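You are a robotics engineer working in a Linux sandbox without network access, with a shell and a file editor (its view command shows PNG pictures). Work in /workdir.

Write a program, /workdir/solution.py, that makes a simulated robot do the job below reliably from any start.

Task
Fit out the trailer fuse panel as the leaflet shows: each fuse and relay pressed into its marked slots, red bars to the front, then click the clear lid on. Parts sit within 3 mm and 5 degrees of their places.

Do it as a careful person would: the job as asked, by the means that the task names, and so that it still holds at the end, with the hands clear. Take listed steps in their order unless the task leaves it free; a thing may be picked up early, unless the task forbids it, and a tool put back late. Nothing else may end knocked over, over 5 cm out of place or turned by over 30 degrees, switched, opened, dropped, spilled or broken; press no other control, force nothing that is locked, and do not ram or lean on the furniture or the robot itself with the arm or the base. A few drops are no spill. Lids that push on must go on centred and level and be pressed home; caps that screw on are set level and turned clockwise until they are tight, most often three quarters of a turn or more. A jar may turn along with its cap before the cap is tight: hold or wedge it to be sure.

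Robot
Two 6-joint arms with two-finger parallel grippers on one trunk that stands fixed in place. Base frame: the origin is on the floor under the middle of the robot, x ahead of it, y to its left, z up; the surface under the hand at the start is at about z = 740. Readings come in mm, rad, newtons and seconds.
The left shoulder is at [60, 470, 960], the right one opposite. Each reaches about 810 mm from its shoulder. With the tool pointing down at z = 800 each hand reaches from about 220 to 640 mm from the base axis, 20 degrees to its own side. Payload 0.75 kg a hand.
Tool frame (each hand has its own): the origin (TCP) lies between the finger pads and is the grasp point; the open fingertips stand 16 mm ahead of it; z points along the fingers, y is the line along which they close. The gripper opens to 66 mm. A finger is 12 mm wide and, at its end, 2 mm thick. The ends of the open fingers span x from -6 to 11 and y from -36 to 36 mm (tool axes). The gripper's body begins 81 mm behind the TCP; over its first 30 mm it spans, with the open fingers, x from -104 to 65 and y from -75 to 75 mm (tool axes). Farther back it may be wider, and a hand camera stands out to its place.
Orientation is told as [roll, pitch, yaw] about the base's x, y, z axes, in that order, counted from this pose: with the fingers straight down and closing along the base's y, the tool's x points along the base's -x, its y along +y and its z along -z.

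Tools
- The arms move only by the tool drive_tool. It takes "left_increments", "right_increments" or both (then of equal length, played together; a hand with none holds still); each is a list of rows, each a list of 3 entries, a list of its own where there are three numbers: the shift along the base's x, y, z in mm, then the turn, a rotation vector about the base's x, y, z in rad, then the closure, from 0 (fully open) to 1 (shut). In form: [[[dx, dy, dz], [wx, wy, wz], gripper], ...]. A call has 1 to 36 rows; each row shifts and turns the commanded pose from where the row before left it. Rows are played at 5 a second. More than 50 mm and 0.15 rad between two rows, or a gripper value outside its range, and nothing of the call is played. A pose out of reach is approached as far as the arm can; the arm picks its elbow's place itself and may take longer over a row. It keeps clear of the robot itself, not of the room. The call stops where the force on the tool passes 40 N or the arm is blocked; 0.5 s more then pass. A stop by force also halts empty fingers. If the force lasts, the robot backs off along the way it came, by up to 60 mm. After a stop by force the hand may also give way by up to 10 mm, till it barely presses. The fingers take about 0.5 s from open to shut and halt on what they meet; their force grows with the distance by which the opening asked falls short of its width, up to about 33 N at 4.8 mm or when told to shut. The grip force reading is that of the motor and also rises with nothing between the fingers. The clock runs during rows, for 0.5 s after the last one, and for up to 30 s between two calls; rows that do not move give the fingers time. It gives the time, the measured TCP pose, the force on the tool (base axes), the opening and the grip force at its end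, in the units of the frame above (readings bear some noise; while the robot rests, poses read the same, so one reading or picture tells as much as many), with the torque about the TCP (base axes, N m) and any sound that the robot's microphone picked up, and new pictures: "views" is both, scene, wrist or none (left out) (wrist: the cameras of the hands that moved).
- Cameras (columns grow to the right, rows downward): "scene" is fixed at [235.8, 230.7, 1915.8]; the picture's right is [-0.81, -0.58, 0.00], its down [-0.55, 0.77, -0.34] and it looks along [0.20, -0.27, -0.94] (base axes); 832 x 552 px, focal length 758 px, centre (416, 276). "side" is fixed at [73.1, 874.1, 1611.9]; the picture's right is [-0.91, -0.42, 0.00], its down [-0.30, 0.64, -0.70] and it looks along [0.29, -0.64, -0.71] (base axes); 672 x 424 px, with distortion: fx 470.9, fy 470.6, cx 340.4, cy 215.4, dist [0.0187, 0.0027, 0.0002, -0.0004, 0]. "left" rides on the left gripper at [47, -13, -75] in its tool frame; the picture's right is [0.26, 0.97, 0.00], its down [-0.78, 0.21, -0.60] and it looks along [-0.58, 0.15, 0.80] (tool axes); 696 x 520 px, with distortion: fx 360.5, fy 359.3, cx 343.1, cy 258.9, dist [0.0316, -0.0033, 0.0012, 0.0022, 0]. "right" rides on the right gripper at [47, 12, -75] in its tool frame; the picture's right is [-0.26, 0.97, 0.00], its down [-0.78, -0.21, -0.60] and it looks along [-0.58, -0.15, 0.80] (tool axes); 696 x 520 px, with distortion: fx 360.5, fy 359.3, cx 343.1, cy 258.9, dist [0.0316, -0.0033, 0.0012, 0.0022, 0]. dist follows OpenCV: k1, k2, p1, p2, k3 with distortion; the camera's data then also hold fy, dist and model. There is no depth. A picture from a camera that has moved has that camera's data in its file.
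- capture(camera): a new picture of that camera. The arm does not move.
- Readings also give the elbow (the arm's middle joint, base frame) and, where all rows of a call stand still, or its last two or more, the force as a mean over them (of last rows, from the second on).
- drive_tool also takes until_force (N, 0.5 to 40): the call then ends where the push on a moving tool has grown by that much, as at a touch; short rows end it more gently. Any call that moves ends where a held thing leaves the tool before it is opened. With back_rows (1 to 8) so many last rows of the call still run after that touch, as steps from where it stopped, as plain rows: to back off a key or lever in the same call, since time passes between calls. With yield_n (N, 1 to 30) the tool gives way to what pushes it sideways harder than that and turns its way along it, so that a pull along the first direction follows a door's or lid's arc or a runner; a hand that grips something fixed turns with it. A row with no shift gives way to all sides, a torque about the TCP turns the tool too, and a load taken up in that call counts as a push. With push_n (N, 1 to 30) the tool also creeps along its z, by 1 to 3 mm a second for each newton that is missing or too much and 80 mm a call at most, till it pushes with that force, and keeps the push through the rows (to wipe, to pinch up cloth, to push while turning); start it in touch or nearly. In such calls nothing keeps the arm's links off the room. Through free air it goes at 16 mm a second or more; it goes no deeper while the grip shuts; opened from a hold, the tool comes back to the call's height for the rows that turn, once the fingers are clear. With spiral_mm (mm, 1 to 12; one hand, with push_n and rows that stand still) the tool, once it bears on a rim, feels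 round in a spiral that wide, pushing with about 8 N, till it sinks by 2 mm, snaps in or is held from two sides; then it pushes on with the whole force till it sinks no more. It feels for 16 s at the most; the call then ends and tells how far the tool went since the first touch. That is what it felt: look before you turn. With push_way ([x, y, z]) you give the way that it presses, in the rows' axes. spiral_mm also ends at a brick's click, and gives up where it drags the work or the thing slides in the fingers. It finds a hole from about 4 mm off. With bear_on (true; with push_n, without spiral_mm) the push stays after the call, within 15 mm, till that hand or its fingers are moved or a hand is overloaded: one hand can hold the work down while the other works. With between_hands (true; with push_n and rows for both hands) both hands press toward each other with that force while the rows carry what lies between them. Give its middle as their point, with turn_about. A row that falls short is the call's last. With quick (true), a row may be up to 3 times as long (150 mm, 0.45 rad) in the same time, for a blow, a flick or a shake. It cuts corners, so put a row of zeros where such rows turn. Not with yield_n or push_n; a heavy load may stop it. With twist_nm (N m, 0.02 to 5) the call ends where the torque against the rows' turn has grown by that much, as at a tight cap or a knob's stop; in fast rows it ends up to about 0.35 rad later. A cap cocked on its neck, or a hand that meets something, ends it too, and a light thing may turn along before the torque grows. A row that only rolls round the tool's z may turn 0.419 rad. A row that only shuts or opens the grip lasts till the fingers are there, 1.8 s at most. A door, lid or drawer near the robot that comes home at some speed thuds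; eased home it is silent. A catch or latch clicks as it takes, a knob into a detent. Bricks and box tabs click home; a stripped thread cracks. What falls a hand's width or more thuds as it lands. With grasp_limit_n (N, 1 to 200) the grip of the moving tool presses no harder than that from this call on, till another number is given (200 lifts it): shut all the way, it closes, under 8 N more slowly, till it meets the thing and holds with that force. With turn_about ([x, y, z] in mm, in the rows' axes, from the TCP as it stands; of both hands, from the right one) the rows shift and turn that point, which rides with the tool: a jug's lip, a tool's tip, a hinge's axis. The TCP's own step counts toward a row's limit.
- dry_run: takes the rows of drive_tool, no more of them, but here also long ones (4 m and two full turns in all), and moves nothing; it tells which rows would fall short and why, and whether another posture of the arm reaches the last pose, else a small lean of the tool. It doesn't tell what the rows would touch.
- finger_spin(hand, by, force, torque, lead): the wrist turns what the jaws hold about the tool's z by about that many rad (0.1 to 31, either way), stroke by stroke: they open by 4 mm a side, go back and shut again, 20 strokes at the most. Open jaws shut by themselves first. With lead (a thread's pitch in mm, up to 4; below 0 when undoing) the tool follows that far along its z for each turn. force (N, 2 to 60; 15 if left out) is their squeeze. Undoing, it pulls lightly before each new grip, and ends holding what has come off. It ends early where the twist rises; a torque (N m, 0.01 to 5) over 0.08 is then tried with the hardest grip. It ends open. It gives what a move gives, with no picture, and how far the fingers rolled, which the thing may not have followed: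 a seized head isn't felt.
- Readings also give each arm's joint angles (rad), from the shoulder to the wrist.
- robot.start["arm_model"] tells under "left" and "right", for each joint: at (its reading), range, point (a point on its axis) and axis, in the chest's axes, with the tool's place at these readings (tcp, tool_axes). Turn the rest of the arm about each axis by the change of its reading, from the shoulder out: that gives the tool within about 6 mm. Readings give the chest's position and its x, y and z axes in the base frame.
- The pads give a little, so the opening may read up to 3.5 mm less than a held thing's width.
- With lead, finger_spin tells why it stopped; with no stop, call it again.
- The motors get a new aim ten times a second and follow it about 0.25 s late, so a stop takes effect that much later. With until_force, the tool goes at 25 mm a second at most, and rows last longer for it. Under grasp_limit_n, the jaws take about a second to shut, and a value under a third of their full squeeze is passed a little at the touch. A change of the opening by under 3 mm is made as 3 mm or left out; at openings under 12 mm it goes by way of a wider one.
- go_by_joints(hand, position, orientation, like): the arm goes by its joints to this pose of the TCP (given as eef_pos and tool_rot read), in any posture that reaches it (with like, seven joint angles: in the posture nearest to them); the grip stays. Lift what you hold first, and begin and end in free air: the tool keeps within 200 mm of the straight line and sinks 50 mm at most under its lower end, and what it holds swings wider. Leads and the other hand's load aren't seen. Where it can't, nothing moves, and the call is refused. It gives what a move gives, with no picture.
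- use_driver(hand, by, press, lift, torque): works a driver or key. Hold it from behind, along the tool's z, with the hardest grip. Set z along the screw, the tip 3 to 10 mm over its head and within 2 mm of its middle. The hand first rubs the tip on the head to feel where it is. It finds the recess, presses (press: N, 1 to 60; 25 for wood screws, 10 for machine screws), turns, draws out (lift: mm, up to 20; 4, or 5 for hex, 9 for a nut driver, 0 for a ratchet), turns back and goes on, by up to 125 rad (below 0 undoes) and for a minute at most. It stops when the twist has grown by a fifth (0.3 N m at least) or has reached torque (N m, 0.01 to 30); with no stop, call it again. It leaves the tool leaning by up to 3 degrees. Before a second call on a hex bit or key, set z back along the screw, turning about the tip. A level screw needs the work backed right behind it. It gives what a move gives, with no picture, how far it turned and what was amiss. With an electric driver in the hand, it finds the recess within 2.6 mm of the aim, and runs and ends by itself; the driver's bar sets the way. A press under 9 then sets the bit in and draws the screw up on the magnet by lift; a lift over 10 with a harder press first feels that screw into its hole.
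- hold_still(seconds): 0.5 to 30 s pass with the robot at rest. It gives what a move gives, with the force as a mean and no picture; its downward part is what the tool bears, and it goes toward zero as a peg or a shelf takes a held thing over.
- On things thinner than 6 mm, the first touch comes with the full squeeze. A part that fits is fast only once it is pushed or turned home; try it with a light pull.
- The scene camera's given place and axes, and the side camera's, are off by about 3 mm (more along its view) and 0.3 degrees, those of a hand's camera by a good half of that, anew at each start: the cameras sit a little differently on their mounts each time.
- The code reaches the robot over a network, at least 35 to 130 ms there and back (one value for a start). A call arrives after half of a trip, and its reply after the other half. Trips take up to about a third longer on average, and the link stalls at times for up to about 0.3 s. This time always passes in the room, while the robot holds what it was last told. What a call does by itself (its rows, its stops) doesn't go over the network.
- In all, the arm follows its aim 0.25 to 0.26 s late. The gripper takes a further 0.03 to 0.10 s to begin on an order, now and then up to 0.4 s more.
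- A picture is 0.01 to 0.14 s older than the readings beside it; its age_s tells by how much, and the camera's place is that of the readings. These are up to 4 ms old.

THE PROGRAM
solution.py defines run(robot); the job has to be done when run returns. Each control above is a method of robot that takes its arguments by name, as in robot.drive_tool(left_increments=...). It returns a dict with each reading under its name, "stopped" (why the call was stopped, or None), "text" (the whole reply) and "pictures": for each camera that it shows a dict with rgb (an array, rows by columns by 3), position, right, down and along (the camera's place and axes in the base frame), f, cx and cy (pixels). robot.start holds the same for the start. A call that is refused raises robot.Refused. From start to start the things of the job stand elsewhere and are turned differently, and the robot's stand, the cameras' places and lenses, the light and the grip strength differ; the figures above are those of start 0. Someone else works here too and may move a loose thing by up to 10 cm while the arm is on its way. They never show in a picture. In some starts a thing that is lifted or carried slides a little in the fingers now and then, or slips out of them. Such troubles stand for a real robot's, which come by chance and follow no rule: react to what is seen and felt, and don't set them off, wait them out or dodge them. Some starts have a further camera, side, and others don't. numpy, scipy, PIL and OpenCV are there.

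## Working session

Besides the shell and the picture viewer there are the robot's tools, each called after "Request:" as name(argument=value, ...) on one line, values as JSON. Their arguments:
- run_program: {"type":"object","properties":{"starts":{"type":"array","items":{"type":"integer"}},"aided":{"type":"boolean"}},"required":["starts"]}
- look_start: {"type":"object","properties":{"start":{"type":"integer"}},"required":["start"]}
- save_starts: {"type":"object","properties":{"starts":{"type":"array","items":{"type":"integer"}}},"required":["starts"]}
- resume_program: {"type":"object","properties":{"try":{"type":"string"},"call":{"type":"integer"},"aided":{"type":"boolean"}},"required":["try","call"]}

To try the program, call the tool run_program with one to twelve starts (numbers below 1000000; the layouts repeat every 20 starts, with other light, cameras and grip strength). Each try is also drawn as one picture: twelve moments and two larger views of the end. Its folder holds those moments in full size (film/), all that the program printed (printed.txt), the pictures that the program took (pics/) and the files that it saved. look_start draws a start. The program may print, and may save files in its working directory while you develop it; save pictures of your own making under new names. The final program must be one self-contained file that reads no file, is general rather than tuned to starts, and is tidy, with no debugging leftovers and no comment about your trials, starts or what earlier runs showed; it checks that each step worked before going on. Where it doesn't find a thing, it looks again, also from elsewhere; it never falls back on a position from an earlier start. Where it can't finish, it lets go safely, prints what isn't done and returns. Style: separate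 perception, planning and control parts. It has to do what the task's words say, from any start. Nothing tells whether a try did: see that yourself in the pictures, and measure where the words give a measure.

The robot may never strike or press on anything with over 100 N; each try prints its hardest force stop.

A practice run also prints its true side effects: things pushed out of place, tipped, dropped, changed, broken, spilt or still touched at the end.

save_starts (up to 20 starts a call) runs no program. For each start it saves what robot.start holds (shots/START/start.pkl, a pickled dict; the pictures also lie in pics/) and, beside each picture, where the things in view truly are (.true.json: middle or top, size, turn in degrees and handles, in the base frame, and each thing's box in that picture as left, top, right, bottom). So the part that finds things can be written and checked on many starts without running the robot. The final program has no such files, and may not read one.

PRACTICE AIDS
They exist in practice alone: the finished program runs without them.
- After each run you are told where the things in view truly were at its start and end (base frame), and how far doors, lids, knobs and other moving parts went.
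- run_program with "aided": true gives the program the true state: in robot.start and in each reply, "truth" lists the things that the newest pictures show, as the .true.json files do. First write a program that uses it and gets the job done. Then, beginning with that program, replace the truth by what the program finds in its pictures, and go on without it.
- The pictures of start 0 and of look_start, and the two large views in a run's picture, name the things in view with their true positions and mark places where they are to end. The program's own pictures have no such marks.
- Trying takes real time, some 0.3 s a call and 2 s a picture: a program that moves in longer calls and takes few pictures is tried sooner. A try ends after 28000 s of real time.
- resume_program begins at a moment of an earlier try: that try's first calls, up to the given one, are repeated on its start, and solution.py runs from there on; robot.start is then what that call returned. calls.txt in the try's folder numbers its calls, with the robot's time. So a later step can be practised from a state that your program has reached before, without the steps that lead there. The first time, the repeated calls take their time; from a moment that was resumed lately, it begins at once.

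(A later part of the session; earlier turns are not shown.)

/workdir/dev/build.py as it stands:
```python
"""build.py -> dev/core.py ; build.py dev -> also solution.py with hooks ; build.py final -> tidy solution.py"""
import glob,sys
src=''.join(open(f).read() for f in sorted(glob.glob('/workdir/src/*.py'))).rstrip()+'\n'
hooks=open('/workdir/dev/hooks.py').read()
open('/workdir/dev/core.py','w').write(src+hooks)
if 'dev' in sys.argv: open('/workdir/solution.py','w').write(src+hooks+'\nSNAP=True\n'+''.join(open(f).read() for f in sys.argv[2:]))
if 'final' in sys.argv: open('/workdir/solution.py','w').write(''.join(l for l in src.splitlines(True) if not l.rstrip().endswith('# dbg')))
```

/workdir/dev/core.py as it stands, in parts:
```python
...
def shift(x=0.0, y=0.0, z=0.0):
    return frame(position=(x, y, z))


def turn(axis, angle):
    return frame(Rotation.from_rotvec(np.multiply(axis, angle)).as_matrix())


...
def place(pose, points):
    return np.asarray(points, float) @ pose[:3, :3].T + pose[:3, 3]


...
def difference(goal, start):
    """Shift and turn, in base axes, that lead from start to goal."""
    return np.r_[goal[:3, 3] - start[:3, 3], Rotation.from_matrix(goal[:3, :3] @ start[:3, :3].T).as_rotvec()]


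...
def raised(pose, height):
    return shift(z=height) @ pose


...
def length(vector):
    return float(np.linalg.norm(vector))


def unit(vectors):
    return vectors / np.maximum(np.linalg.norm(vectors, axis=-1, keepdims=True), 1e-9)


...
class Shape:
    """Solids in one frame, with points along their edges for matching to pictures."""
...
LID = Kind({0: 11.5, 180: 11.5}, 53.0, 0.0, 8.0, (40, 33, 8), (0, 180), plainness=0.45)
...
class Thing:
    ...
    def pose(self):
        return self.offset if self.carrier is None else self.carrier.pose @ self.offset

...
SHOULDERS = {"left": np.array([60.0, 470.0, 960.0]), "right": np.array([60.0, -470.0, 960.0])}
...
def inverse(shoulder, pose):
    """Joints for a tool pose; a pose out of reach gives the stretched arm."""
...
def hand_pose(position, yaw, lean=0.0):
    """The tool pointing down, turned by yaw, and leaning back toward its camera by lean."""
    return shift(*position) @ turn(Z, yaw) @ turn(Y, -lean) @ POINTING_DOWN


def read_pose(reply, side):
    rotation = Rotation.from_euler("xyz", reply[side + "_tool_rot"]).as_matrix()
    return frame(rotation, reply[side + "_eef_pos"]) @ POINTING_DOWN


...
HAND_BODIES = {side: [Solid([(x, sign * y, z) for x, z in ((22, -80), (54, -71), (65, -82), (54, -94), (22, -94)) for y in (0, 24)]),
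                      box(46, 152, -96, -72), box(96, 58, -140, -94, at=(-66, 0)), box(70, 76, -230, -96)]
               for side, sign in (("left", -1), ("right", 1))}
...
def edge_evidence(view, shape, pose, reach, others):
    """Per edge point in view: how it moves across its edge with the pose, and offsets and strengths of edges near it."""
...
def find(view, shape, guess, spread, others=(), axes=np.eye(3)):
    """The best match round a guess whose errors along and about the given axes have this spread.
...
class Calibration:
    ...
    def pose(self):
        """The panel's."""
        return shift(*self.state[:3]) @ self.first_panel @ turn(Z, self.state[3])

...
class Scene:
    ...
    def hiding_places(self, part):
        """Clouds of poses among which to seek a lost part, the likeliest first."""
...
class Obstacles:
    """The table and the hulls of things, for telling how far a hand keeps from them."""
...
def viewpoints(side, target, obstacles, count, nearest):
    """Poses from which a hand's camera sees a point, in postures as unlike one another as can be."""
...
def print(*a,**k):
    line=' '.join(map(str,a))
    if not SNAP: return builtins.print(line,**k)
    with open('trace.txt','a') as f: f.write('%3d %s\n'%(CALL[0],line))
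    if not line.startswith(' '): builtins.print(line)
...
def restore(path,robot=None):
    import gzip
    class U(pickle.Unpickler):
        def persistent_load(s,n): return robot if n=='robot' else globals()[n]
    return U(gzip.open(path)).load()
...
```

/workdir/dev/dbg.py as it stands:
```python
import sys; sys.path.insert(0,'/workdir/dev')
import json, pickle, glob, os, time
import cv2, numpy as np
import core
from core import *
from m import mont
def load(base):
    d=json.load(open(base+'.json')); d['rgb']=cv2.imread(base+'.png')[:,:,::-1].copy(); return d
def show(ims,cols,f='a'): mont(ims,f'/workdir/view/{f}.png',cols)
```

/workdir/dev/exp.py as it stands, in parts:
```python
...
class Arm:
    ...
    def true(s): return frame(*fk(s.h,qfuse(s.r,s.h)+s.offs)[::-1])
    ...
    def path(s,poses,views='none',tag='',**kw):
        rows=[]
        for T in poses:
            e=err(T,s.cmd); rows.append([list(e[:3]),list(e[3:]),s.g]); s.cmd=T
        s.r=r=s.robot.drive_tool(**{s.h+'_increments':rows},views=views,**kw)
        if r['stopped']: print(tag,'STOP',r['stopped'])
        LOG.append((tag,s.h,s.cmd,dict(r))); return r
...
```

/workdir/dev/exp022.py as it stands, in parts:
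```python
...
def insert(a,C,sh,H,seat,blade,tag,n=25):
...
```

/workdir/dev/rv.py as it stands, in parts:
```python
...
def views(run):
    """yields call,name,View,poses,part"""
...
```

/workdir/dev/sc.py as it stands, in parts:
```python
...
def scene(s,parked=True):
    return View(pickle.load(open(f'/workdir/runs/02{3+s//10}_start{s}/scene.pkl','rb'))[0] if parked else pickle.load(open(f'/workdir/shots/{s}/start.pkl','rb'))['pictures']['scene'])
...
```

View /workdir/view/a.png

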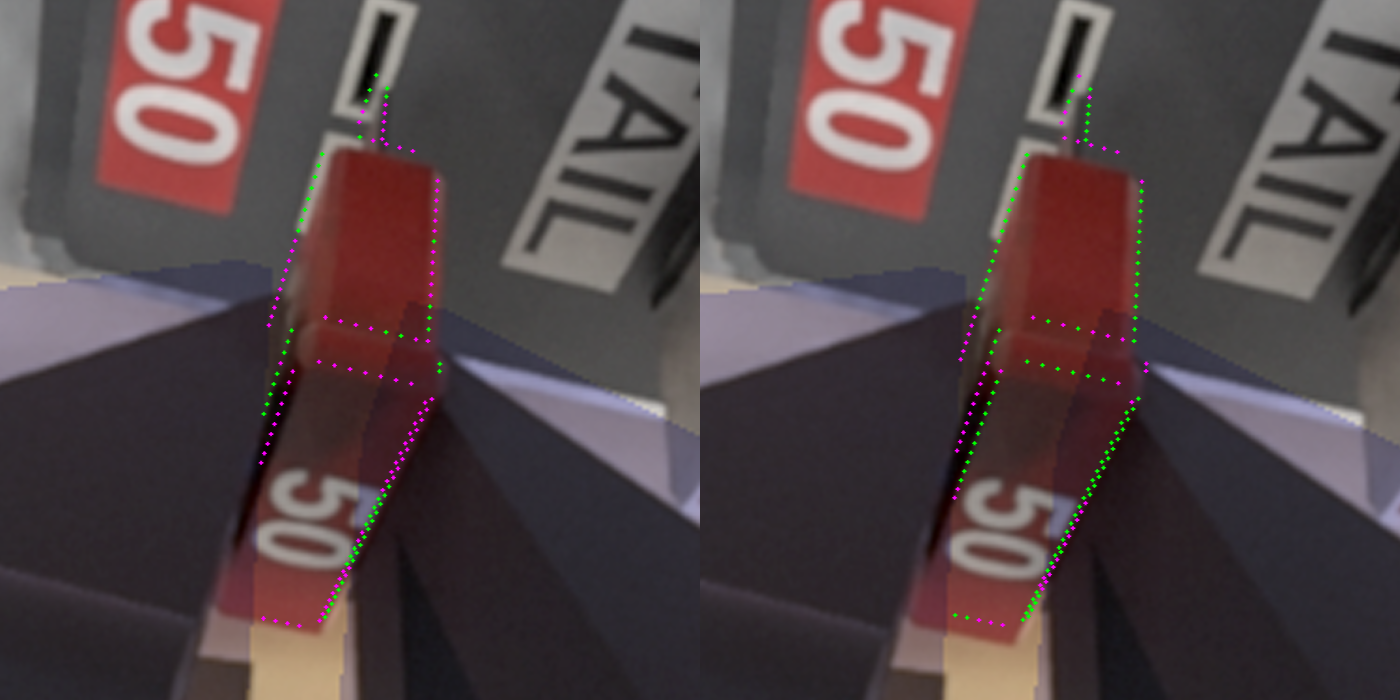

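```bash
cd /workdir; python3 - <<'E'
import sys; sys.path.insert(0,'/workdir/dev')
from rv import *
run='runs/033_start46'
sc=sorted(glob.glob(run+'/pics/*scene.png'))
show([cv2.imread(sc[0]),cv2.imread(sc[-1])]+[cv2.imread(f'{run}/pics/{f}.png') for f in('252_left','263_left')],2)
T=json.load(open('shots/6/pics/000_scene.true.json')) if os.path.exists('shots/6/pics/000_scene.true.json') else None
for t in (T if isinstance(T,list) else T.get('things',T)): print({k:t[k] for k in t if k in('name','centre','size','yaw')})
E
```

```text
{'name': 'plug-in relay', 'centre': [450.0, -248.0, 767.0], 'size': [28.0, 28.0, 37.0], 'yaw': 15.0}
{'name': 'plug-in relay', 'centre': [512.0, -231.0, 767.0], 'size': [28.0, 28.0, 37.0], 'yaw': -75.0}
{'name': 'plug-in relay', 'centre': [388.0, -265.0, 767.0], 'size': [28.0, 28.0, 37.0], 'yaw': -165.0}
{'name': 'maxi fuse', 'centre': [478.0, 153.0, 765.0], 'size': [29.0, 9.0, 34.0], 'yaw': -92.0}
{'name': 'maxi fuse', 'centre': [386.0, 156.0, 765.0], 'size': [29.0, 9.0, 34.0], 'yaw': -92.0}
{'name': 'maxi fuse', 'centre': [524.0, 152.0, 765.0], 'size': [29.0, 9.0, 34.0], 'yaw': -92.0}
{'name': 'maxi fuse', 'centre': [432.0, 154.0, 765.0], 'size': [29.0, 9.0, 34.0], 'yaw': -92.0}
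{'name': 'clear panel lid', 'centre': [354.0, 16.0, 770.0], 'size': [168.0, 96.0, 60.0], 'yaw': -85.0}
{'name': 'wooden fuse block', 'centre': [455.0, 154.0, 750.0], 'size': [60.0, 190.0, 20.0], 'yaw': -92.0}
{'name': 'wooden relay block', 'centre': [450.0, -248.0, 750.0], 'size': [60.0, 190.0, 20.0], 'yaw': -75.0}
{'name': 'banded short socket', 'centre': [410.0, 385.0, 759.0], 'size': [23.0, 23.0, 38.0], 'yaw': -61.0}
{'name': 'banded short socket', 'centre': [485.0, 380.0, 759.0], 'size': [25.0, 25.0, 38.0], 'yaw': -77.0}
{'name': 'banded short socket', 'centre': [420.0, 450.0, 759.0], 'size': [23.0, 23.0, 38.0], 'yaw': -135.0}
{'name': 'banded deep socket', 'centre': [570.0, 380.0, 778.0], 'size': [25.0, 25.0, 77.0], 'yaw': -109.0}
{'name': 'banded short socket', 'centre': [495.0, 445.0, 759.0], 'size': [32.0, 32.0, 38.0], 'yaw': -93.0}
```

View /workdir/view/a.png

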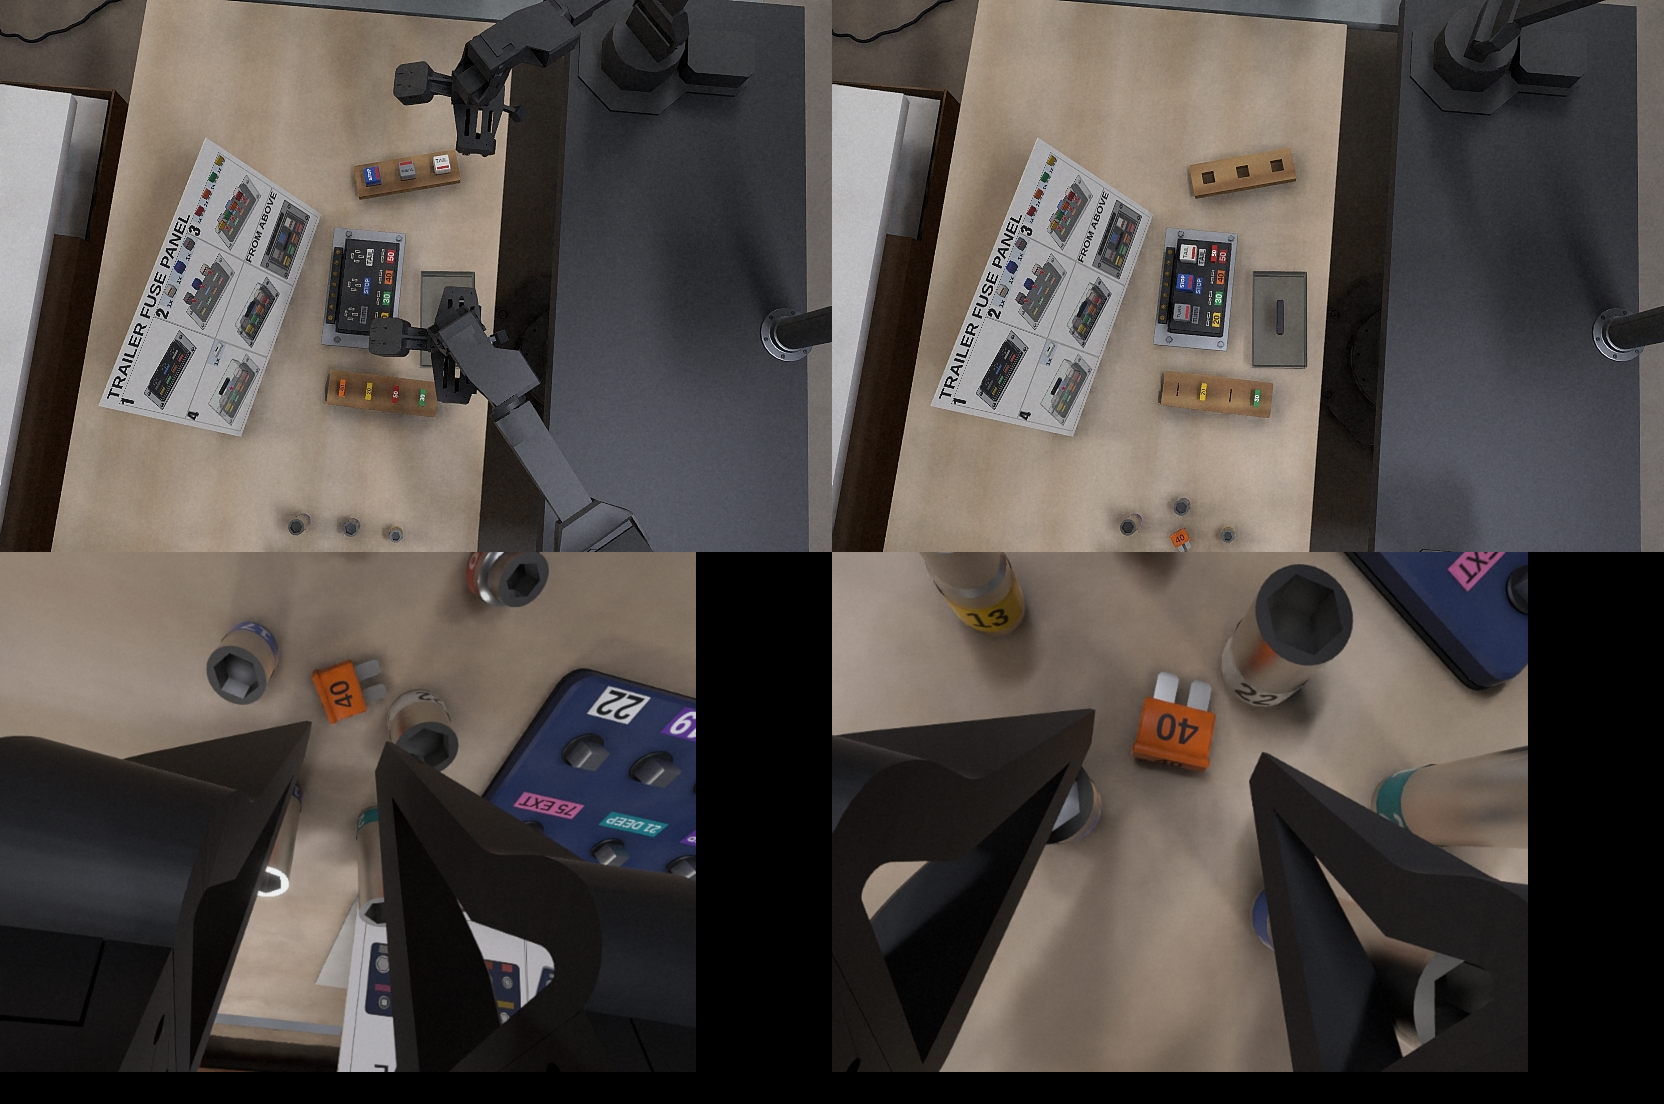

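```bash
cd /workdir; python3 - <<'E'
import sys; sys.path.insert(0,'/workdir/dev')
from rv import *
run='runs/033_start49'
L=pickle.load(open(run+'/log.pkl','rb'))
D={e[1]:e for e in L if e[0]=='drive_tool'}
print(D[166][3]['text'][:900])
job=restore(run+'/state166.pkl')
part=[p for p in job.scene.parts if p.lost][0]
poses=next(job.scene.hiding_places(part)); target=poses[:,:3,3].mean(0); print(target)
for p in viewpoints('left',target,Obstacles(job.scene),3,90):
    print(p[:3,3],p[:3,2].round(2).tolist(),inverse(SHOULDERS['left'],p).round(2).tolist(),[place(p,s.corners).min(0).round().tolist() for s in HAND_BODIES['left']])
print(D[166][3]['left_eef_pos'],D[166][3]['left_tool_rot'],D[166][3]['left_elbow'])
E
grep -l "robot's body\|robot itself\|out of reach" runs/*/trace.txt runs/*/printed.txt 2>/dev/null | tr '\n' ' '; grep -h -o "would meet[^;]*;" runs/*/trace.txt | sort | uniq -c
```

```text
t: 361.8
left_eef_pos: [178.3, 130.5, 850.4]
left_tool_rot: [-0.003, -0.916, -0.466]
left_ft_force: [-0.3, -0.8, 2.4]
left_torque: [0.04, -0.1, 0.01]
left_width: 26.9
left_gripper_force: 0.0
left_joint angles: [1.656, 0.239, 0.0, 2.419, -1.543, 0.826, 2.515]
left_elbow: [49.2, 342.0, 1237.0]
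left hand out of reach, approached as far as the arm can: row 22 (row 22: the arm would meet the robot's body; short by 26.0 mm and 0.0 rad)
right_eef_pos: [245.7, -513.1, 1014.9]
right_tool_rot: [0.047, 0.017, -0.054]
right_ft_force: [-0.1, 0.4, 0.2]
right_torque: [0.01, 0.0, 0.01]
right_width: 45.2
right_gripper_force: 0.0
right_joint angles: [-0.272, -0.538, 0.0, 2.22, 0.042, 1.485, -0.222]
right_elbow: [-39.2, -442.9, 1248.0]
left joints allow a turn about the tool's z of: [0.0, -0.349]
chest position: [-0.1, -0.0, 960.0]
chest axes: [[1.0, 0.0, 0.0], [0.0, 1.0, 0.0], [0.0, 0.0, 1.0]]
[265.  117.6 768.5]
[189.3 145.1 812.5] [0.72, -0.26, -0.64] [-1.62, 0.36, 2.4, 1.53, 0.82, -2.64] [[81.0, 148.0, 815.0], [80.0, 88.0, 841.0], [90.0, 117.0, 887.0], [-10.0, 127.0, 847.0]]
[240.8 126.4 856.6] [0.08, -0.03, -1.0] [-1.12, 0.26, 1.95, 0.08, 0.87, -0.82] [[165.0, 114.0, 923.0], [185.0, 49.0, 926.0], [236.0, 63.0, 952.0], [176.0, 82.0, 949.0]]
[277.9 139.9 856.6] [-0.04, -0.08, -1.0] [-0.95, 0.29, 1.9, -0.1, 0.92, 1.21] [[272.0, 165.0, 923.0], [204.0, 88.0, 926.0], [200.0, 34.0, 952.0], [232.0, 98.0, 949.0]]
[178.3, 130.5, 850.4] [-0.003, -0.916, -0.466] [49.2, 342.0, 1237.0]
runs/033_start49/trace.txt runs/022_start3/printed.txt runs/033_start49/printed.txt       8 would meet the robot's body;
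```

View /workdir/runs/033_start49/pics/000_side.png

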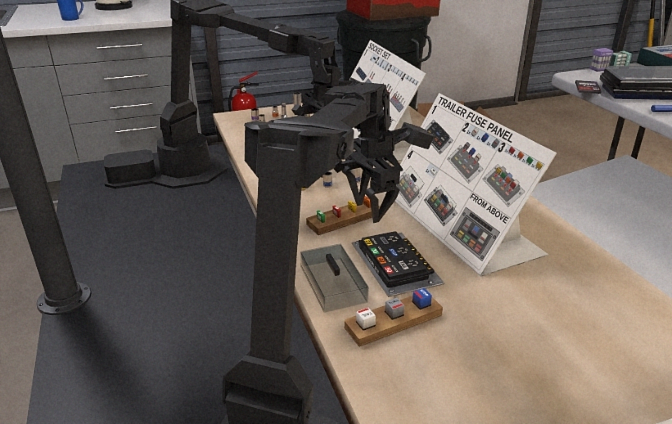

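```bash
cd /workdir; cat > dev/x_body.py <<'E'

def _run(robot):
    import re
    cur=read_pose(robot.start,'left')
    def probe(pose,via):
        rows=[]; c=cur
        for p in (via,pose):
            s=difference(p,c); rows.append([s[:3].tolist(),s[3:].tolist(),1.0]); c=p
        t=robot.r.dry_run(left_increments=rows)['text']
        return t
    print(probe(hand_pose((0,100,700),-1.5),hand_pose((0,100,950),-1.5))[:600])
    def ok(pose): return 'short' not in probe(pose,raised(pose,950-pose[2,3])) 
    for x,y in ((0,100),(100,100),(-100,150),(100,0)):
        lo,hi=700,950
        for _ in range(7):
            m=(lo+hi)/2
            if ok(hand_pose((x,y,m),-1.5)): hi=m
            else: lo=m
        print('top',x,y,hi)
    for y,z in ((100,770),(0,770),(200,770),(100,815)):
        lo,hi=50,350
        for _ in range(7):
            m=(lo+hi)/2
            if ok(hand_pose((m,y,z),0)): hi=m
            else: lo=m
        print('edge',y,z,hi)
E
python3 dev/build.py dev dev/x_body.py
```

```text
(no output)
```

Request:
run_program(starts=[49], aided=true)

```text
start 49: the program ran to its end; ended at 3 s after 57 calls; force stops 0; side effects: none; picture: runs/034_start49/film.png
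truly, at the start (base frame, mm): plug-in relay middle [372.0, -160.0, 767.0], turned 8.0 degrees; plug-in relay middle [436.0, -151.0, 767.0], turned -82.0 degrees; plug-in relay middle [309.0, -169.0, 767.0], turned -172.0 degrees; maxi fuse middle [437.0, 242.0, 765.0], turned -78.0 degrees; maxi fuse middle [348.0, 223.0, 765.0], turned -78.0 degrees; maxi fuse middle [482.0, 252.0, 765.0], turned -78.0 degrees; maxi fuse middle [392.0, 232.0, 765.0], turned -78.0 degrees; clear panel lid middle [300.0, -6.0, 770.0], turned -90.0 degrees; wooden relay block middle [372.0, -160.0, 750.0], turned -82.0 degrees; wooden fuse block middle [415.0, 237.0, 750.0], turned -78.0 degrees; banded short socket middle [360.0, 435.0, 759.0], turned -61.0 degrees; banded short socket middle [435.0, 430.0, 759.0], turned -77.0 degrees; fuse panel leaflet middle [683.0, 128.0, 873.0], turned -84.0 degrees; banded deep socket middle [520.0, 430.0, 778.0], turned -109.0 degrees; banded short socket middle [370.0, 500.0, 759.0], turned -135.0 degrees; banded short socket middle [445.0, 495.0, 759.0], turned -93.0 degrees
truly, at the end (base frame, mm): plug-in relay middle [372.0, -160.0, 767.0], turned 8.0 degrees; plug-in relay middle [436.0, -151.0, 767.0], turned -82.0 degrees; plug-in relay middle [309.0, -169.0, 767.0], turned -172.0 degrees; maxi fuse middle [437.0, 242.0, 765.0], turned -78.0 degrees; maxi fuse middle [348.0, 223.0, 765.0], turned -78.0 degrees; maxi fuse middle [482.0, 252.0, 765.0], turned -78.0 degrees; maxi fuse middle [392.0, 232.0, 765.0], turned -78.0 degrees; clear panel lid middle [300.0, -6.0, 770.0], turned -90.0 degrees; wooden relay block middle [372.0, -160.0, 750.0], turned -82.0 degrees; wooden fuse block middle [415.0, 237.0, 750.0], turned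 -78.0 degrees; banded short socket middle [360.0, 435.0, 759.0], turned -61.0 degrees; banded short socket middle [435.0, 430.0, 759.0], turned -77.0 degrees; fuse panel leaflet middle [683.0, 128.0, 873.0], turned -84.0 degrees; banded deep socket middle [520.0, 430.0, 778.0], turned -109.0 degrees; banded short socket middle [370.0, 500.0, 759.0], turned -135.0 degrees; banded short socket middle [445.0, 495.0, 759.0], turned -93.0 degrees
left hand would fall short: row 2 (row 2: the arm would meet the robot's body; short by 146.0 mm and 0.0 rad; no clear posture reaches the last pose from here)
top 0 100 842.578125
top 100 100 842.578125
top -100 150 842.578125
top 100 0 842.578125
edge 100 770 207.03125
edge 0 770 207.03125
edge 200 770 207.03125
edge 100 815 192.96875
```

```bash
cd /workdir; cat > dev/t72.py <<'E'
"""false matches at identify when the thing has been moved"""
from rv import *
from multiprocessing import Pool
def one(run):
    out=[]; L=pickle.load(open(f'{run}/log.pkl','rb')); seen=set(); rng=np.random.default_rng(len(run)+int(run.split('start')[-1]))
    for c,name,mk,poses,part in views(run):
        if name!='locate' or part.kind is not LID or part.name in seen: continue
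        if run.endswith('43') and c<240: continue
        seen.add(part.name); v=mk(); true=poses[0]
        for k in range(10):
            d=rng.uniform(10,70); a=rng.normal()*(.15 if k%2 else 2)+np.pi*rng.integers(2)
            g=true@shift(d*np.cos(a),d*np.sin(a))@turn(Z,rng.normal()*(.02 if k%4<2 else .15))
            r=[]
            for doubt in (7,14):
                size=length(part.hull[0].corners[0,:2])
                m=find(v,part.shape,g,[doubt,doubt,1.5,.008,.008,.015+.1*doubt/size],(),g[:3,:3])
                r.append((m.share,length((m.pose-true)[:3,3])))
            out.append((d,r))
    return out
with Pool(2) as p: R=sum(p.map(one,[r for r in sorted(glob.glob('runs/031_*')+glob.glob('runs/033_*'))],1),[])
A=np.array([r for d,r in R]); D=np.array([d for d,r in R]); np.set_printoptions(precision=2)
for i in range(2):
    good=A[:,i,1]<3; print(i,len(A),'good',good.sum(),'share good',np.percentile(A[good,i,0],[0,5,50]),'false shares',np.sort(A[~good,i,0])[::-1][:14],A[~good,i,1][np.argsort(-A[~good,i,0])][:14].round())
E
OMP_NUM_THREADS=1 python3 dev/t72.py; python3 - <<'E'
import sys; sys.path.insert(0,'/workdir/dev')
from rv import *
n=0
for run in sorted(glob.glob('/workdir/runs/0[23]*_start*')):
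    if not os.path.exists(run+'/log.pkl'): continue
    try: L=pickle.load(open(run+'/log.pkl','rb'))
    except Exception: continue
    last={}; out=[]
    for e in L:
        if e[0] in('drive_tool','capture') and isinstance(e[3],dict):
            for t in e[3].get('truth') or []:
                if 'block' in t['name']:
                    c=np.array(t['centre'])
                    if t['name'] in last and length(c-last[t['name']])>4: out.append((e[1],t['name'],last[t['name']].tolist(),c.tolist()))
                    last[t['name']]=c
    n+=bool(last)
    if out: print(run,out[:3])
print(n)
E
```

```text
0 200 good 43 share good [0.39 0.76 0.79] false shares [0.71 0.68 0.68 0.66 0.66 0.65 0.65 0.65 0.64 0.64 0.64 0.64 0.63 0.63] [ 8. 13.  3. 17. 13. 15. 19. 12. 16. 13. 35. 44. 21. 39.]
1 200 good 91 share good [0.31 0.76 0.79] false shares [0.74 0.73 0.73 0.71 0.65 0.64 0.64 0.64 0.63 0.63 0.63 0.63 0.63 0.62] [ 4.  4.  8.  4. 19. 39.  7. 44. 17. 39. 21. 39. 37. 39.]Traceback (most recent call last):
  File "<stdin>", line 10, in <module>
IndexError: tuple index out of range
```

```bash
cd /workdir; cat > dev/t72.py <<'E'
"""false matches at identify when the thing has been moved"""
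from rv import *
from multiprocessing import Pool
def shares(v,shape,pose):
    e=edge_evidence(v,shape,pose,2,())
    if e is None: return [0,0]
    mo,pos,w,_=e; good=((np.abs(pos)<.9)&(w>.12)).any(1); h=unit(mo[:,:2])**2
    return good@h/h.sum(0)
def one(run):
    out=[]; L=pickle.load(open(f'{run}/log.pkl','rb')); seen=set(); rng=np.random.default_rng(len(run)+int(run.split('start')[-1]))
    for c,name,mk,poses,part in views(run):
        if name!='locate' or part.kind is not LID or part.name in seen: continue
        if run.endswith('43') and c<240: continue
        seen.add(part.name); v=mk(); true=poses[0]; H=Shape(part.shape.solids[2:],1.5)
        for k in range(12):
            d=rng.uniform(10,50) if k<10 else 2; a=rng.normal()*(.15 if k%2 else 2)+np.pi*rng.integers(2)
            g=true@shift(d*np.cos(a),d*np.sin(a))@turn(Z,rng.normal()*(.02 if k%4<2 or k>9 else .15))
            doubt=7; size=length(part.hull[0].corners[0,:2])
            m=find(v,part.shape,g,[doubt,doubt,1.5,.008,.008,.015+.1*doubt/size],(),g[:3,:3])
            out.append((d,length((m.pose-true)[:3,3]),m.share,*shares(v,part.shape,m.pose),*shares(v,H,m.pose),length((m.pose-g)[:3,3])))
    return out
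with Pool(2) as p: A=np.array(sum(p.map(one,[r for r in sorted(glob.glob('runs/031_*')+glob.glob('runs/033_*'))],1),[]))
np.set_printoptions(precision=2)
good=A[:,1]<2
for j,n in enumerate(('all','x','y','hx','hy')): print(n,'good',np.percentile(A[good,2+j],[0,3,10,50]),'false',np.sort(A[~good&(A[:,2]>.55),2+j])[::-1][:10])
print(A[~good&(A[:,2]>.55)])
E
OMP_NUM_THREADS=1 python3 dev/t72.py; python3 - <<'E'
import sys; sys.path.insert(0,'/workdir/dev')
from rv import *
n=0
for run in sorted(glob.glob('/workdir/runs/0[23]*_start*')):
    if not os.path.exists(run+'/log.pkl'): continue
    try: L=pickle.load(open(run+'/log.pkl','rb'))
    except Exception: continue
    last={}; out=[]
    for e in L:
        if e[0] in('drive_tool','capture') and isinstance(e[-1],dict):
            for t in e[-1].get('truth') or []:
                if 'block' in t['name']:
                    c=np.array(t['centre'])
                    if t['name'] in last and length(c-last[t['name']])>4: out.append((e[1],t['name'],last[t['name']].tolist(),c.tolist()))
                    last[t['name']]=c
    n+=bool(last)
    if out: print(run,str(out[:3])[:300])
print(n)
E
```

```text
all good [0.75 0.76 0.76 0.79] false [0.71 0.68 0.68 0.68 0.68 0.68 0.66 0.65 0.65 0.65]
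x good [0.68 0.68 0.69 0.75] false [0.71 0.71 0.41 0.39 0.39 0.38 0.36 0.35 0.34 0.34]
y good [0.74 0.74 0.77 0.8 ] false [0.84 0.83 0.83 0.83 0.83 0.82 0.81 0.81 0.81 0.81]
hx good [0.34 0.34 0.37 0.73] false [0.43 0.39 0.39 0.33 0.33 0.33 0.32 0.28 0.28 0.23]
hy good [0.48 0.53 0.54 0.7 ] false [0.66 0.66 0.65 0.64 0.64 0.6  0.59 0.59 0.59 0.58]
[[44.07 38.35  0.55  0.29  0.61  0.06  0.3  12.22]
 [39.3  31.79  0.68  0.3   0.84  0.    0.58  8.04]
 [49.35 38.33  0.6   0.17  0.8   0.09  0.45 11.72]
 [26.98 20.22  0.63  0.05  0.82  0.09  0.56 10.57]
 [30.7  26.81  0.62  0.02  0.81  0.    0.53  6.77]
 [22.94  6.74  0.68  0.2   0.83  0.28  0.66 16.2 ]
 [31.7  21.77  0.59  0.18  0.74  0.    0.45 11.18]
 [26.34 18.08  0.59  0.15  0.72  0.11  0.46 21.34]
 [29.36 20.47  0.63  0.23  0.76  0.    0.41  8.92]
 [45.99 32.14  0.61  0.35  0.67  0.06  0.35 20.34]
 [37.11 32.24  0.61  0.34  0.68  0.06  0.36  4.91]
 [44.22 32.17  0.61  0.34  0.67  0.06  0.35 13.54]
 [21.62  7.41  0.71  0.39  0.79  0.23  0.51 14.21]
 [33.02 26.65  0.55  0.06  0.73  0.    0.49  7.66]
 [40.12 33.35  0.59  0.34  0.64  0.06  0.4   7.59]
 [26.37 20.25  0.65  0.24  0.77  0.22  0.56  6.35]
 [23.2  12.13  0.68  0.23  0.81  0.    0.65 11.09]
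 [34.52 25.6   0.62  0.22  0.73  0.39  0.48 10.88]
 [46.74 34.32  0.55  0.12  0.78  0.    0.49 16.94]
 [24.37  5.28  0.65  0.25  0.79  0.12  0.43 19.78]
 [25.75 21.92  0.62  0.13  0.75  0.05  0.49  4.06]
 [29.3  26.15  0.62  0.03  0.81  0.    0.59  3.8 ]
 [32.   17.44  0.64  0.1   0.81  0.    0.64 21.1 ]
 [32.15 26.06  0.61  0.03  0.81  0.    0.6   7.57]
 [41.86 38.99  0.63  0.19  0.83  0.    0.52 18.45]
 [37.31 30.27  0.6   0.21  0.7   0.32  0.41  7.53]
 [49.08 39.    0.63  0.2   0.83  0.    0.52 16.44]
 [43.83 38.33  0.61  0.16  0.79  0.17  0.51  5.67]
 [33.51 21.24  0.62  0.16  0.78  0.    0.42 12.38]
 [38.26 32.91  0.6   0.32  0.68  0.33  0.27  7.98]
 [42.14 32.99  0.6   0.31  0.67  0.28  0.29 20.72]
 [44.53 36.17  0.58  0.38  0.63  0.22  0.29 10.55]
 [27.25 12.27  0.65  0.27  0.75  0.11  0.5  15.77]
 [24.97 19.22  0.64  0.36  0.73  0.23  0.51 16.36]
 [27.35 19.38  0.65  0.14  0.81  0.    0.64  8.88]
 [34.19 24.05  0.61  0.19  0.81  0.01  0.59 11.04]
 [19.56  6.47  0.68  0.24  0.8   0.09  0.66 20.1 ]
 [32.4  42.45  0.58  0.71  0.57  0.05  0.44 10.1 ]
 [22.88  3.33  0.68  0.41  0.78  0.    0.59 19.58]
 [25.3  19.53  0.57  0.05  0.75  0.01  0.49  5.77]
 [41.83 42.46  0.58  0.71  0.58  0.05  0.46  1.58]
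 [33.2  38.23  0.58  0.19  0.75  0.17  0.38  5.51]
 [47.74 39.81  0.58  0.13  0.79  0.33  0.38 17.48]
 [44.34 39.81  0.59  0.13  0.8   0.33  0.38  9.01]
 [32.22 25.19  0.61  0.05  0.79  0.    0.49  8.97]
 [37.49 32.66  0.57  0.28  0.67  0.43  0.34  5.36]
 [29.11 25.13  0.6   0.05  0.79  0.    0.48  4.07]
 [43.96 39.    0.64  0.2   0.83  0.18  0.45 10.84]
 [28.4   5.56  0.66  0.39  0.77  0.39  0.41 25.24]
 [42.98 33.83  0.56  0.11  0.79  0.01  0.34  9.63]]
/workdir/runs/020_start3 [({'left_increments': [[[-8.508363071113308, -9.860350050021736, -2.8099876055041477], [-0.1006863611730171, 0.02034545684042662, -0.035621556396045646], 0.0], [[-5.9960326941128415, -8.766169349874588, -0.9638987622851118], [-0.09641206825834363, 0.003828725576650153, -0.02516548425263109], 0.0], [
/workdir/runs/022_start3 [({'left_increments': [[[0.0, 0.0, 10.0], [0.0, 0.0, 0.0], 1.0], [[0.0, 0.0, 10.0], [0.0, 0.0, 0.0], 1.0], [[0.0, 0.0, 10.0], [0.0, 0.0, 0.0], 1.0], [[0.0, 0.0, 10.0], [0.0, 0.0, 0.0], 1.0], [[0.0, 0.0, 10.0], [0.0, 0.0, 0.0], 1.0], [[0.0, 0.0, 10.0], [0.0, 0.0, 0.0], 1.0]], 'views': 'none'}, 'woode
/workdir/runs/027_start1 [(121, 'wooden fuse block', [351.0, 81.0, 750.0], [347.0, 73.0, 750.0]), (150, 'wooden fuse block', [348.0, 74.0, 750.0], [345.0, 71.0, 750.0]), (177, 'wooden fuse block', [345.0, 71.0, 750.0], [342.0, 66.0, 750.0])]
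/workdir/runs/027_start3 [(35, 'wooden relay block', [440.0, -211.0, 750.0], [437.0, -214.0, 750.0]), (67, 'wooden relay block', [437.0, -214.0, 750.0], [432.0, -215.0, 750.0])]
/workdir/runs/027_start7 [(155, 'wooden fuse block', [416.0, 156.0, 750.0], [412.0, 158.0, 750.0]), (183, 'wooden fuse block', [412.0, 158.0, 750.0], [407.0, 160.0, 750.0]), (211, 'wooden fuse block', [407.0, 160.0, 750.0], [404.0, 163.0, 750.0])]
/workdir/runs/028_start0 [(97, 'wooden relay block', [506.0, -198.0, 750.0], [503.0, -202.0, 750.0])]
/workdir/runs/028_start10 [(60, 'wooden relay block', [440.0, -298.0, 750.0], [436.0, -300.0, 750.0]), (210, 'wooden fuse block', [439.0, 121.0, 750.0], [434.0, 123.0, 750.0])]
/workdir/runs/028_start11 [(60, 'wooden relay block', [381.0, -309.0, 750.0], [376.0, -310.0, 750.0]), (120, 'wooden fuse block', [366.0, 97.0, 750.0], [363.0, 91.0, 750.0]), (176, 'wooden fuse block', [360.0, 93.0, 750.0], [357.0, 89.0, 750.0])]
/workdir/runs/028_start3 [(65, 'wooden relay block', [439.0, -213.0, 750.0], [435.0, -214.0, 750.0]), (250, 'wooden fuse block', [438.0, 214.0, 750.0], [433.0, 217.0, 750.0])]
/workdir/runs/028_start4 [(159, 'wooden fuse block', [415.0, 217.0, 750.0], [410.0, 219.0, 750.0]), (236, 'wooden fuse block', [406.0, 219.0, 750.0], [401.0, 222.0, 750.0])]
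/workdir/runs/028_start5 [(130, 'wooden fuse block', [383.0, 19.0, 750.0], [380.0, 13.0, 750.0]), (199, 'wooden fuse block', [380.0, 13.0, 750.0], [376.0, 10.0, 750.0]), (228, 'wooden fuse block', [378.0, 9.0, 750.0], [375.0, 5.0, 750.0])]
/workdir/runs/028_start6 [(62, 'wooden relay block', [449.0, -249.0, 750.0], [445.0, -250.0, 750.0]), (91, 'wooden relay block', [445.0, -250.0, 750.0], [442.0, -253.0, 750.0]), (206, 'wooden fuse block', [454.0, 154.0, 750.0], [450.0, 156.0, 750.0])]
/workdir/runs/028_start8 [(121, 'wooden fuse block', [373.0, 108.0, 750.0], [371.0, 104.0, 750.0]), (152, 'wooden fuse block', [371.0, 103.0, 750.0], [368.0, 100.0, 750.0]), (241, 'wooden fuse block', [365.0, 102.0, 750.0], [362.0, 107.0, 750.0])]
/workdir/runs/028_start9 [(129, 'wooden fuse block', [416.0, 238.0, 750.0], [412.0, 239.0, 750.0]), (209, 'wooden fuse block', [412.0, 239.0, 750.0], [405.0, 240.0, 750.0]), (239, 'wooden fuse block', [406.0, 240.0, 750.0], [402.0, 241.0, 750.0])]
/workdir/runs/031_start0 [(94, 'wooden relay block', [506.0, -197.0, 750.0], [502.0, -201.0, 750.0]), (211, 'wooden fuse block', [585.0, 152.0, 750.0], [581.0, 155.0, 750.0]), (273, 'wooden fuse block', [581.0, 154.0, 750.0], [576.0, 156.0, 750.0])]
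/workdir/runs/031_start12 [(61, 'wooden relay block', [383.0, -253.0, 750.0], [379.0, -256.0, 750.0]), (209, 'wooden fuse block', [350.0, 191.0, 750.0], [344.0, 193.0, 750.0]), (244, 'wooden fuse block', [343.0, 193.0, 750.0], [337.0, 196.0, 750.0])]
/workdir/runs/031_start13 [(120, 'wooden fuse block', [477.0, 27.0, 750.0], [472.0, 21.0, 750.0]), (206, 'wooden fuse block', [469.0, 23.0, 750.0], [465.0, 19.0, 750.0])]
/workdir/runs/031_start14 [(125, 'wooden fuse block', [495.0, 21.0, 750.0], [491.0, 17.0, 750.0]), (185, 'wooden fuse block', [490.0, 16.0, 750.0], [486.0, 12.0, 750.0]), (215, 'wooden fuse block', [486.0, 12.0, 750.0], [481.0, 7.0, 750.0])]
/workdir/runs/031_start15 [(63, 'wooden relay block', [340.0, -221.0, 750.0], [335.0, -222.0, 750.0]), (232, 'wooden fuse block', [363.0, 175.0, 750.0], [358.0, 178.0, 750.0])]
/workdir/runs/031_start16 [(61, 'wooden relay block', [401.0, -211.0, 750.0], [396.0, -213.0, 750.0]), (92, 'wooden relay block', [396.0, -213.0, 750.0], [393.0, -216.0, 750.0]), (124, 'wooden fuse block', [372.0, 268.0, 750.0], [368.0, 270.0, 750.0])]
/workdir/runs/031_start18 [(216, 'wooden fuse block', [416.0, 203.0, 750.0], [412.0, 205.0, 750.0])]
/workdir/runs/031_start19 [(214, 'wooden fuse block', [401.0, 142.0, 750.0], [396.0, 146.0, 750.0])]
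/workdir/runs/031_start2 [(67, 'wooden relay block', [324.0, -281.0, 750.0], [319.0, -282.0, 750.0]), (159, 'wooden fuse block', [385.0, 162.0, 750.0], [381.0, 163.0, 750.0]), (187, 'wooden fuse block', [381.0, 163.0, 750.0], [377.0, 165.0, 750.0])]
/workdir/runs/031_start5 [(135, 'wooden fuse block', [383.0, 19.0, 750.0], [379.0, 13.0, 750.0]), (166, 'wooden fuse block', [379.0, 13.0, 750.0], [376.0, 10.0, 750.0]), (195, 'wooden fuse block', [376.0, 10.0, 750.0], [374.0, 6.0, 750.0])]
/workdir/runs/032_start21 [(99, 'wooden fuse block', [351.0, 80.0, 750.0], [348.0, 74.0, 750.0]), (146, 'wooden fuse block', [345.0, 71.0, 750.0], [342.0, 66.0, 750.0]), (167, 'wooden fuse block', [342.0, 66.0, 750.0], [339.0, 61.0, 750.0])]
/workdir/runs/032_start24 [(138, 'wooden fuse block', [412.0, 219.0, 750.0], [409.0, 222.0, 750.0]), (160, 'wooden fuse block', [409.0, 222.0, 750.0], [403.0, 225.0, 750.0])]
/workdir/runs/032_start27 [(54, 'wooden relay block', [312.0, -247.0, 750.0], [307.0, -249.0, 750.0]), (119, 'wooden fuse block', [419.0, 156.0, 750.0], [414.0, 159.0, 750.0]), (140, 'wooden fuse block', [414.0, 159.0, 750.0], [411.0, 162.0, 750.0])]
/workdir/runs/032_start32 [(53, 'wooden relay block', [382.0, -254.0, 750.0], [376.0, -257.0, 750.0]), (118, 'wooden fuse block', [348.0, 191.0, 750.0], [344.0, 193.0, 750.0]), (139, 'wooden fuse block', [344.0, 193.0, 750.0], [340.0, 195.0, 750.0])]
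/workdir/runs/033_start40 [(92, 'wooden relay block', [507.0, -198.0, 750.0], [503.0, -201.0, 750.0]), (274, 'wooden fuse block', [584.0, 154.0, 750.0], [579.0, 157.0, 750.0])]
/workdir/runs/033_start41 [(63, 'wooden relay block', [423.0, -262.0, 750.0], [417.0, -263.0, 750.0]), (124, 'wooden fuse block', [351.0, 81.0, 750.0], [347.0, 75.0, 750.0]), (184, 'wooden fuse block', [348.0, 73.0, 750.0], [344.0, 69.0, 750.0])]
/workdir/runs/033_start42 [(220, 'wooden fuse block', [378.0, 165.0, 750.0], [372.0, 168.0, 750.0])]
/workdir/runs/033_start43 [(61, 'wooden relay block', [437.0, -213.0, 750.0], [433.0, -214.0, 750.0]), (157, 'wooden fuse block', [445.0, 211.0, 750.0], [441.0, 213.0, 750.0]), (184, 'wooden fuse block', [440.0, 212.0, 750.0], [436.0, 213.0, 750.0])]
/workdir/runs/033_start44 [(95, 'wooden relay block', [368.0, -182.0, 750.0], [365.0, -185.0, 750.0]), (156, 'wooden fuse block', [415.0, 216.0, 750.0], [410.0, 217.0, 750.0]), (210, 'wooden fuse block', [407.0, 219.0, 750.0], [401.0, 222.0, 750.0])]
/workdir/runs/033_start45 [(124, 'wooden fuse block', [383.0, 19.0, 750.0], [380.0, 14.0, 750.0]), (152, 'wooden fuse block', [379.0, 14.0, 750.0], [375.0, 10.0, 750.0]), (213, 'wooden fuse block', [373.0, 7.0, 750.0], [369.0, 2.0, 750.0])]
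/workdir/runs/033_start46 [(62, 'wooden relay block', [448.0, -250.0, 750.0], [444.0, -251.0, 750.0])]
/workdir/runs/033_start47 [(124, 'wooden fuse block', [420.0, 154.0, 750.0], [417.0, 158.0, 750.0]), (153, 'wooden fuse block', [417.0, 158.0, 750.0], [411.0, 160.0, 750.0]), (181, 'wooden fuse block', [411.0, 159.0, 750.0], [408.0, 162.0, 750.0])]
/workdir/runs/033_start48 [(122, 'wooden fuse block', [372.0, 108.0, 750.0], [370.0, 104.0, 750.0]), (179, 'wooden fuse block', [368.0, 100.0, 750.0], [364.0, 102.0, 750.0]), (207, 'wooden fuse block', [364.0, 102.0, 750.0], [358.0, 107.0, 750.0])]
/workdir/runs/033_start50 [(60, 'wooden relay block', [442.0, -298.0, 750.0], [436.0, -300.0, 750.0]), (185, 'wooden fuse block', [440.0, 122.0, 750.0], [436.0, 123.0, 750.0]), (213, 'wooden fuse block', [436.0, 123.0, 750.0], [431.0, 126.0, 750.0])]
45
```

```bash
cd /workdir; cat > dev/t73.py <<'E'
from rv import *
from multiprocessing import Pool
def shares(v,shape,pose):
    e=edge_evidence(v,shape,pose,2,())
    if e is None: return [0,0,0]
    mo,pos,w,_=e; good=((np.abs(pos)<.9)&(w>.12)).any(1); h=unit(mo[:,:2])**2
    return [good.mean(),*(good@h/h.sum(0))]
def one(run):
    out=[]; seen=set(); L=pickle.load(open(f'{run}/log.pkl','rb'))
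    first={}
    for l in open(run+'/trace.txt'):
        w=l.split()
        if '==' in w: new=True
        elif len(w)>1 and w[1]=='locate': first[int(w[0])]=new; new=False
    for c,name,mk,poses,part in views(run):
        if name!='locate' or not first[c]: continue
        out.append((part.name.split()[-1],run[5:],c,shares(mk(),part.shape,poses[0])))
    return out
with Pool(2) as p: R=sum(p.map(one,[r for r in sorted(glob.glob('runs/031_*')+glob.glob('runs/033_*'))],1),[])
for k in('relay','fuse','lid'):
    r=sorted([x for x in R if x[0]==k],key=lambda x:min(x[3][1:])); print(k,len(r),[(x[1],x[2],np.round(x[3],2).tolist()) for x in r[:5]])
E
OMP_NUM_THREADS=1 python3 dev/t73.py
```

```text
relay 72 [('031_start16', 87, [0.71, 0.61, 0.79]), ('033_start47', 27, [0.73, 0.62, 0.84]), ('031_start0', 27, [0.75, 0.66, 0.85]), ('031_start17', 27, [0.75, 0.66, 0.84]), ('033_start40', 27, [0.77, 0.68, 0.86])]
fuse 105 [('031_start13', 172, [0.52, 0.06, 0.61]), ('031_start16', 211, [0.61, 0.2, 0.7]), ('033_start44', 206, [0.69, 0.28, 0.79]), ('033_start45', 209, [0.61, 0.32, 0.67]), ('031_start0', 205, [0.65, 0.36, 0.87])]
lid 22 [('033_start43', 237, [0.48, 0.2, 0.57]), ('033_start42', 244, [0.78, 0.68, 0.81]), ('033_start43', 247, [0.76, 0.68, 0.78]), ('031_start5', 248, [0.8, 0.69, 0.83]), ('031_start2', 239, [0.84, 0.7, 0.88])]
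```

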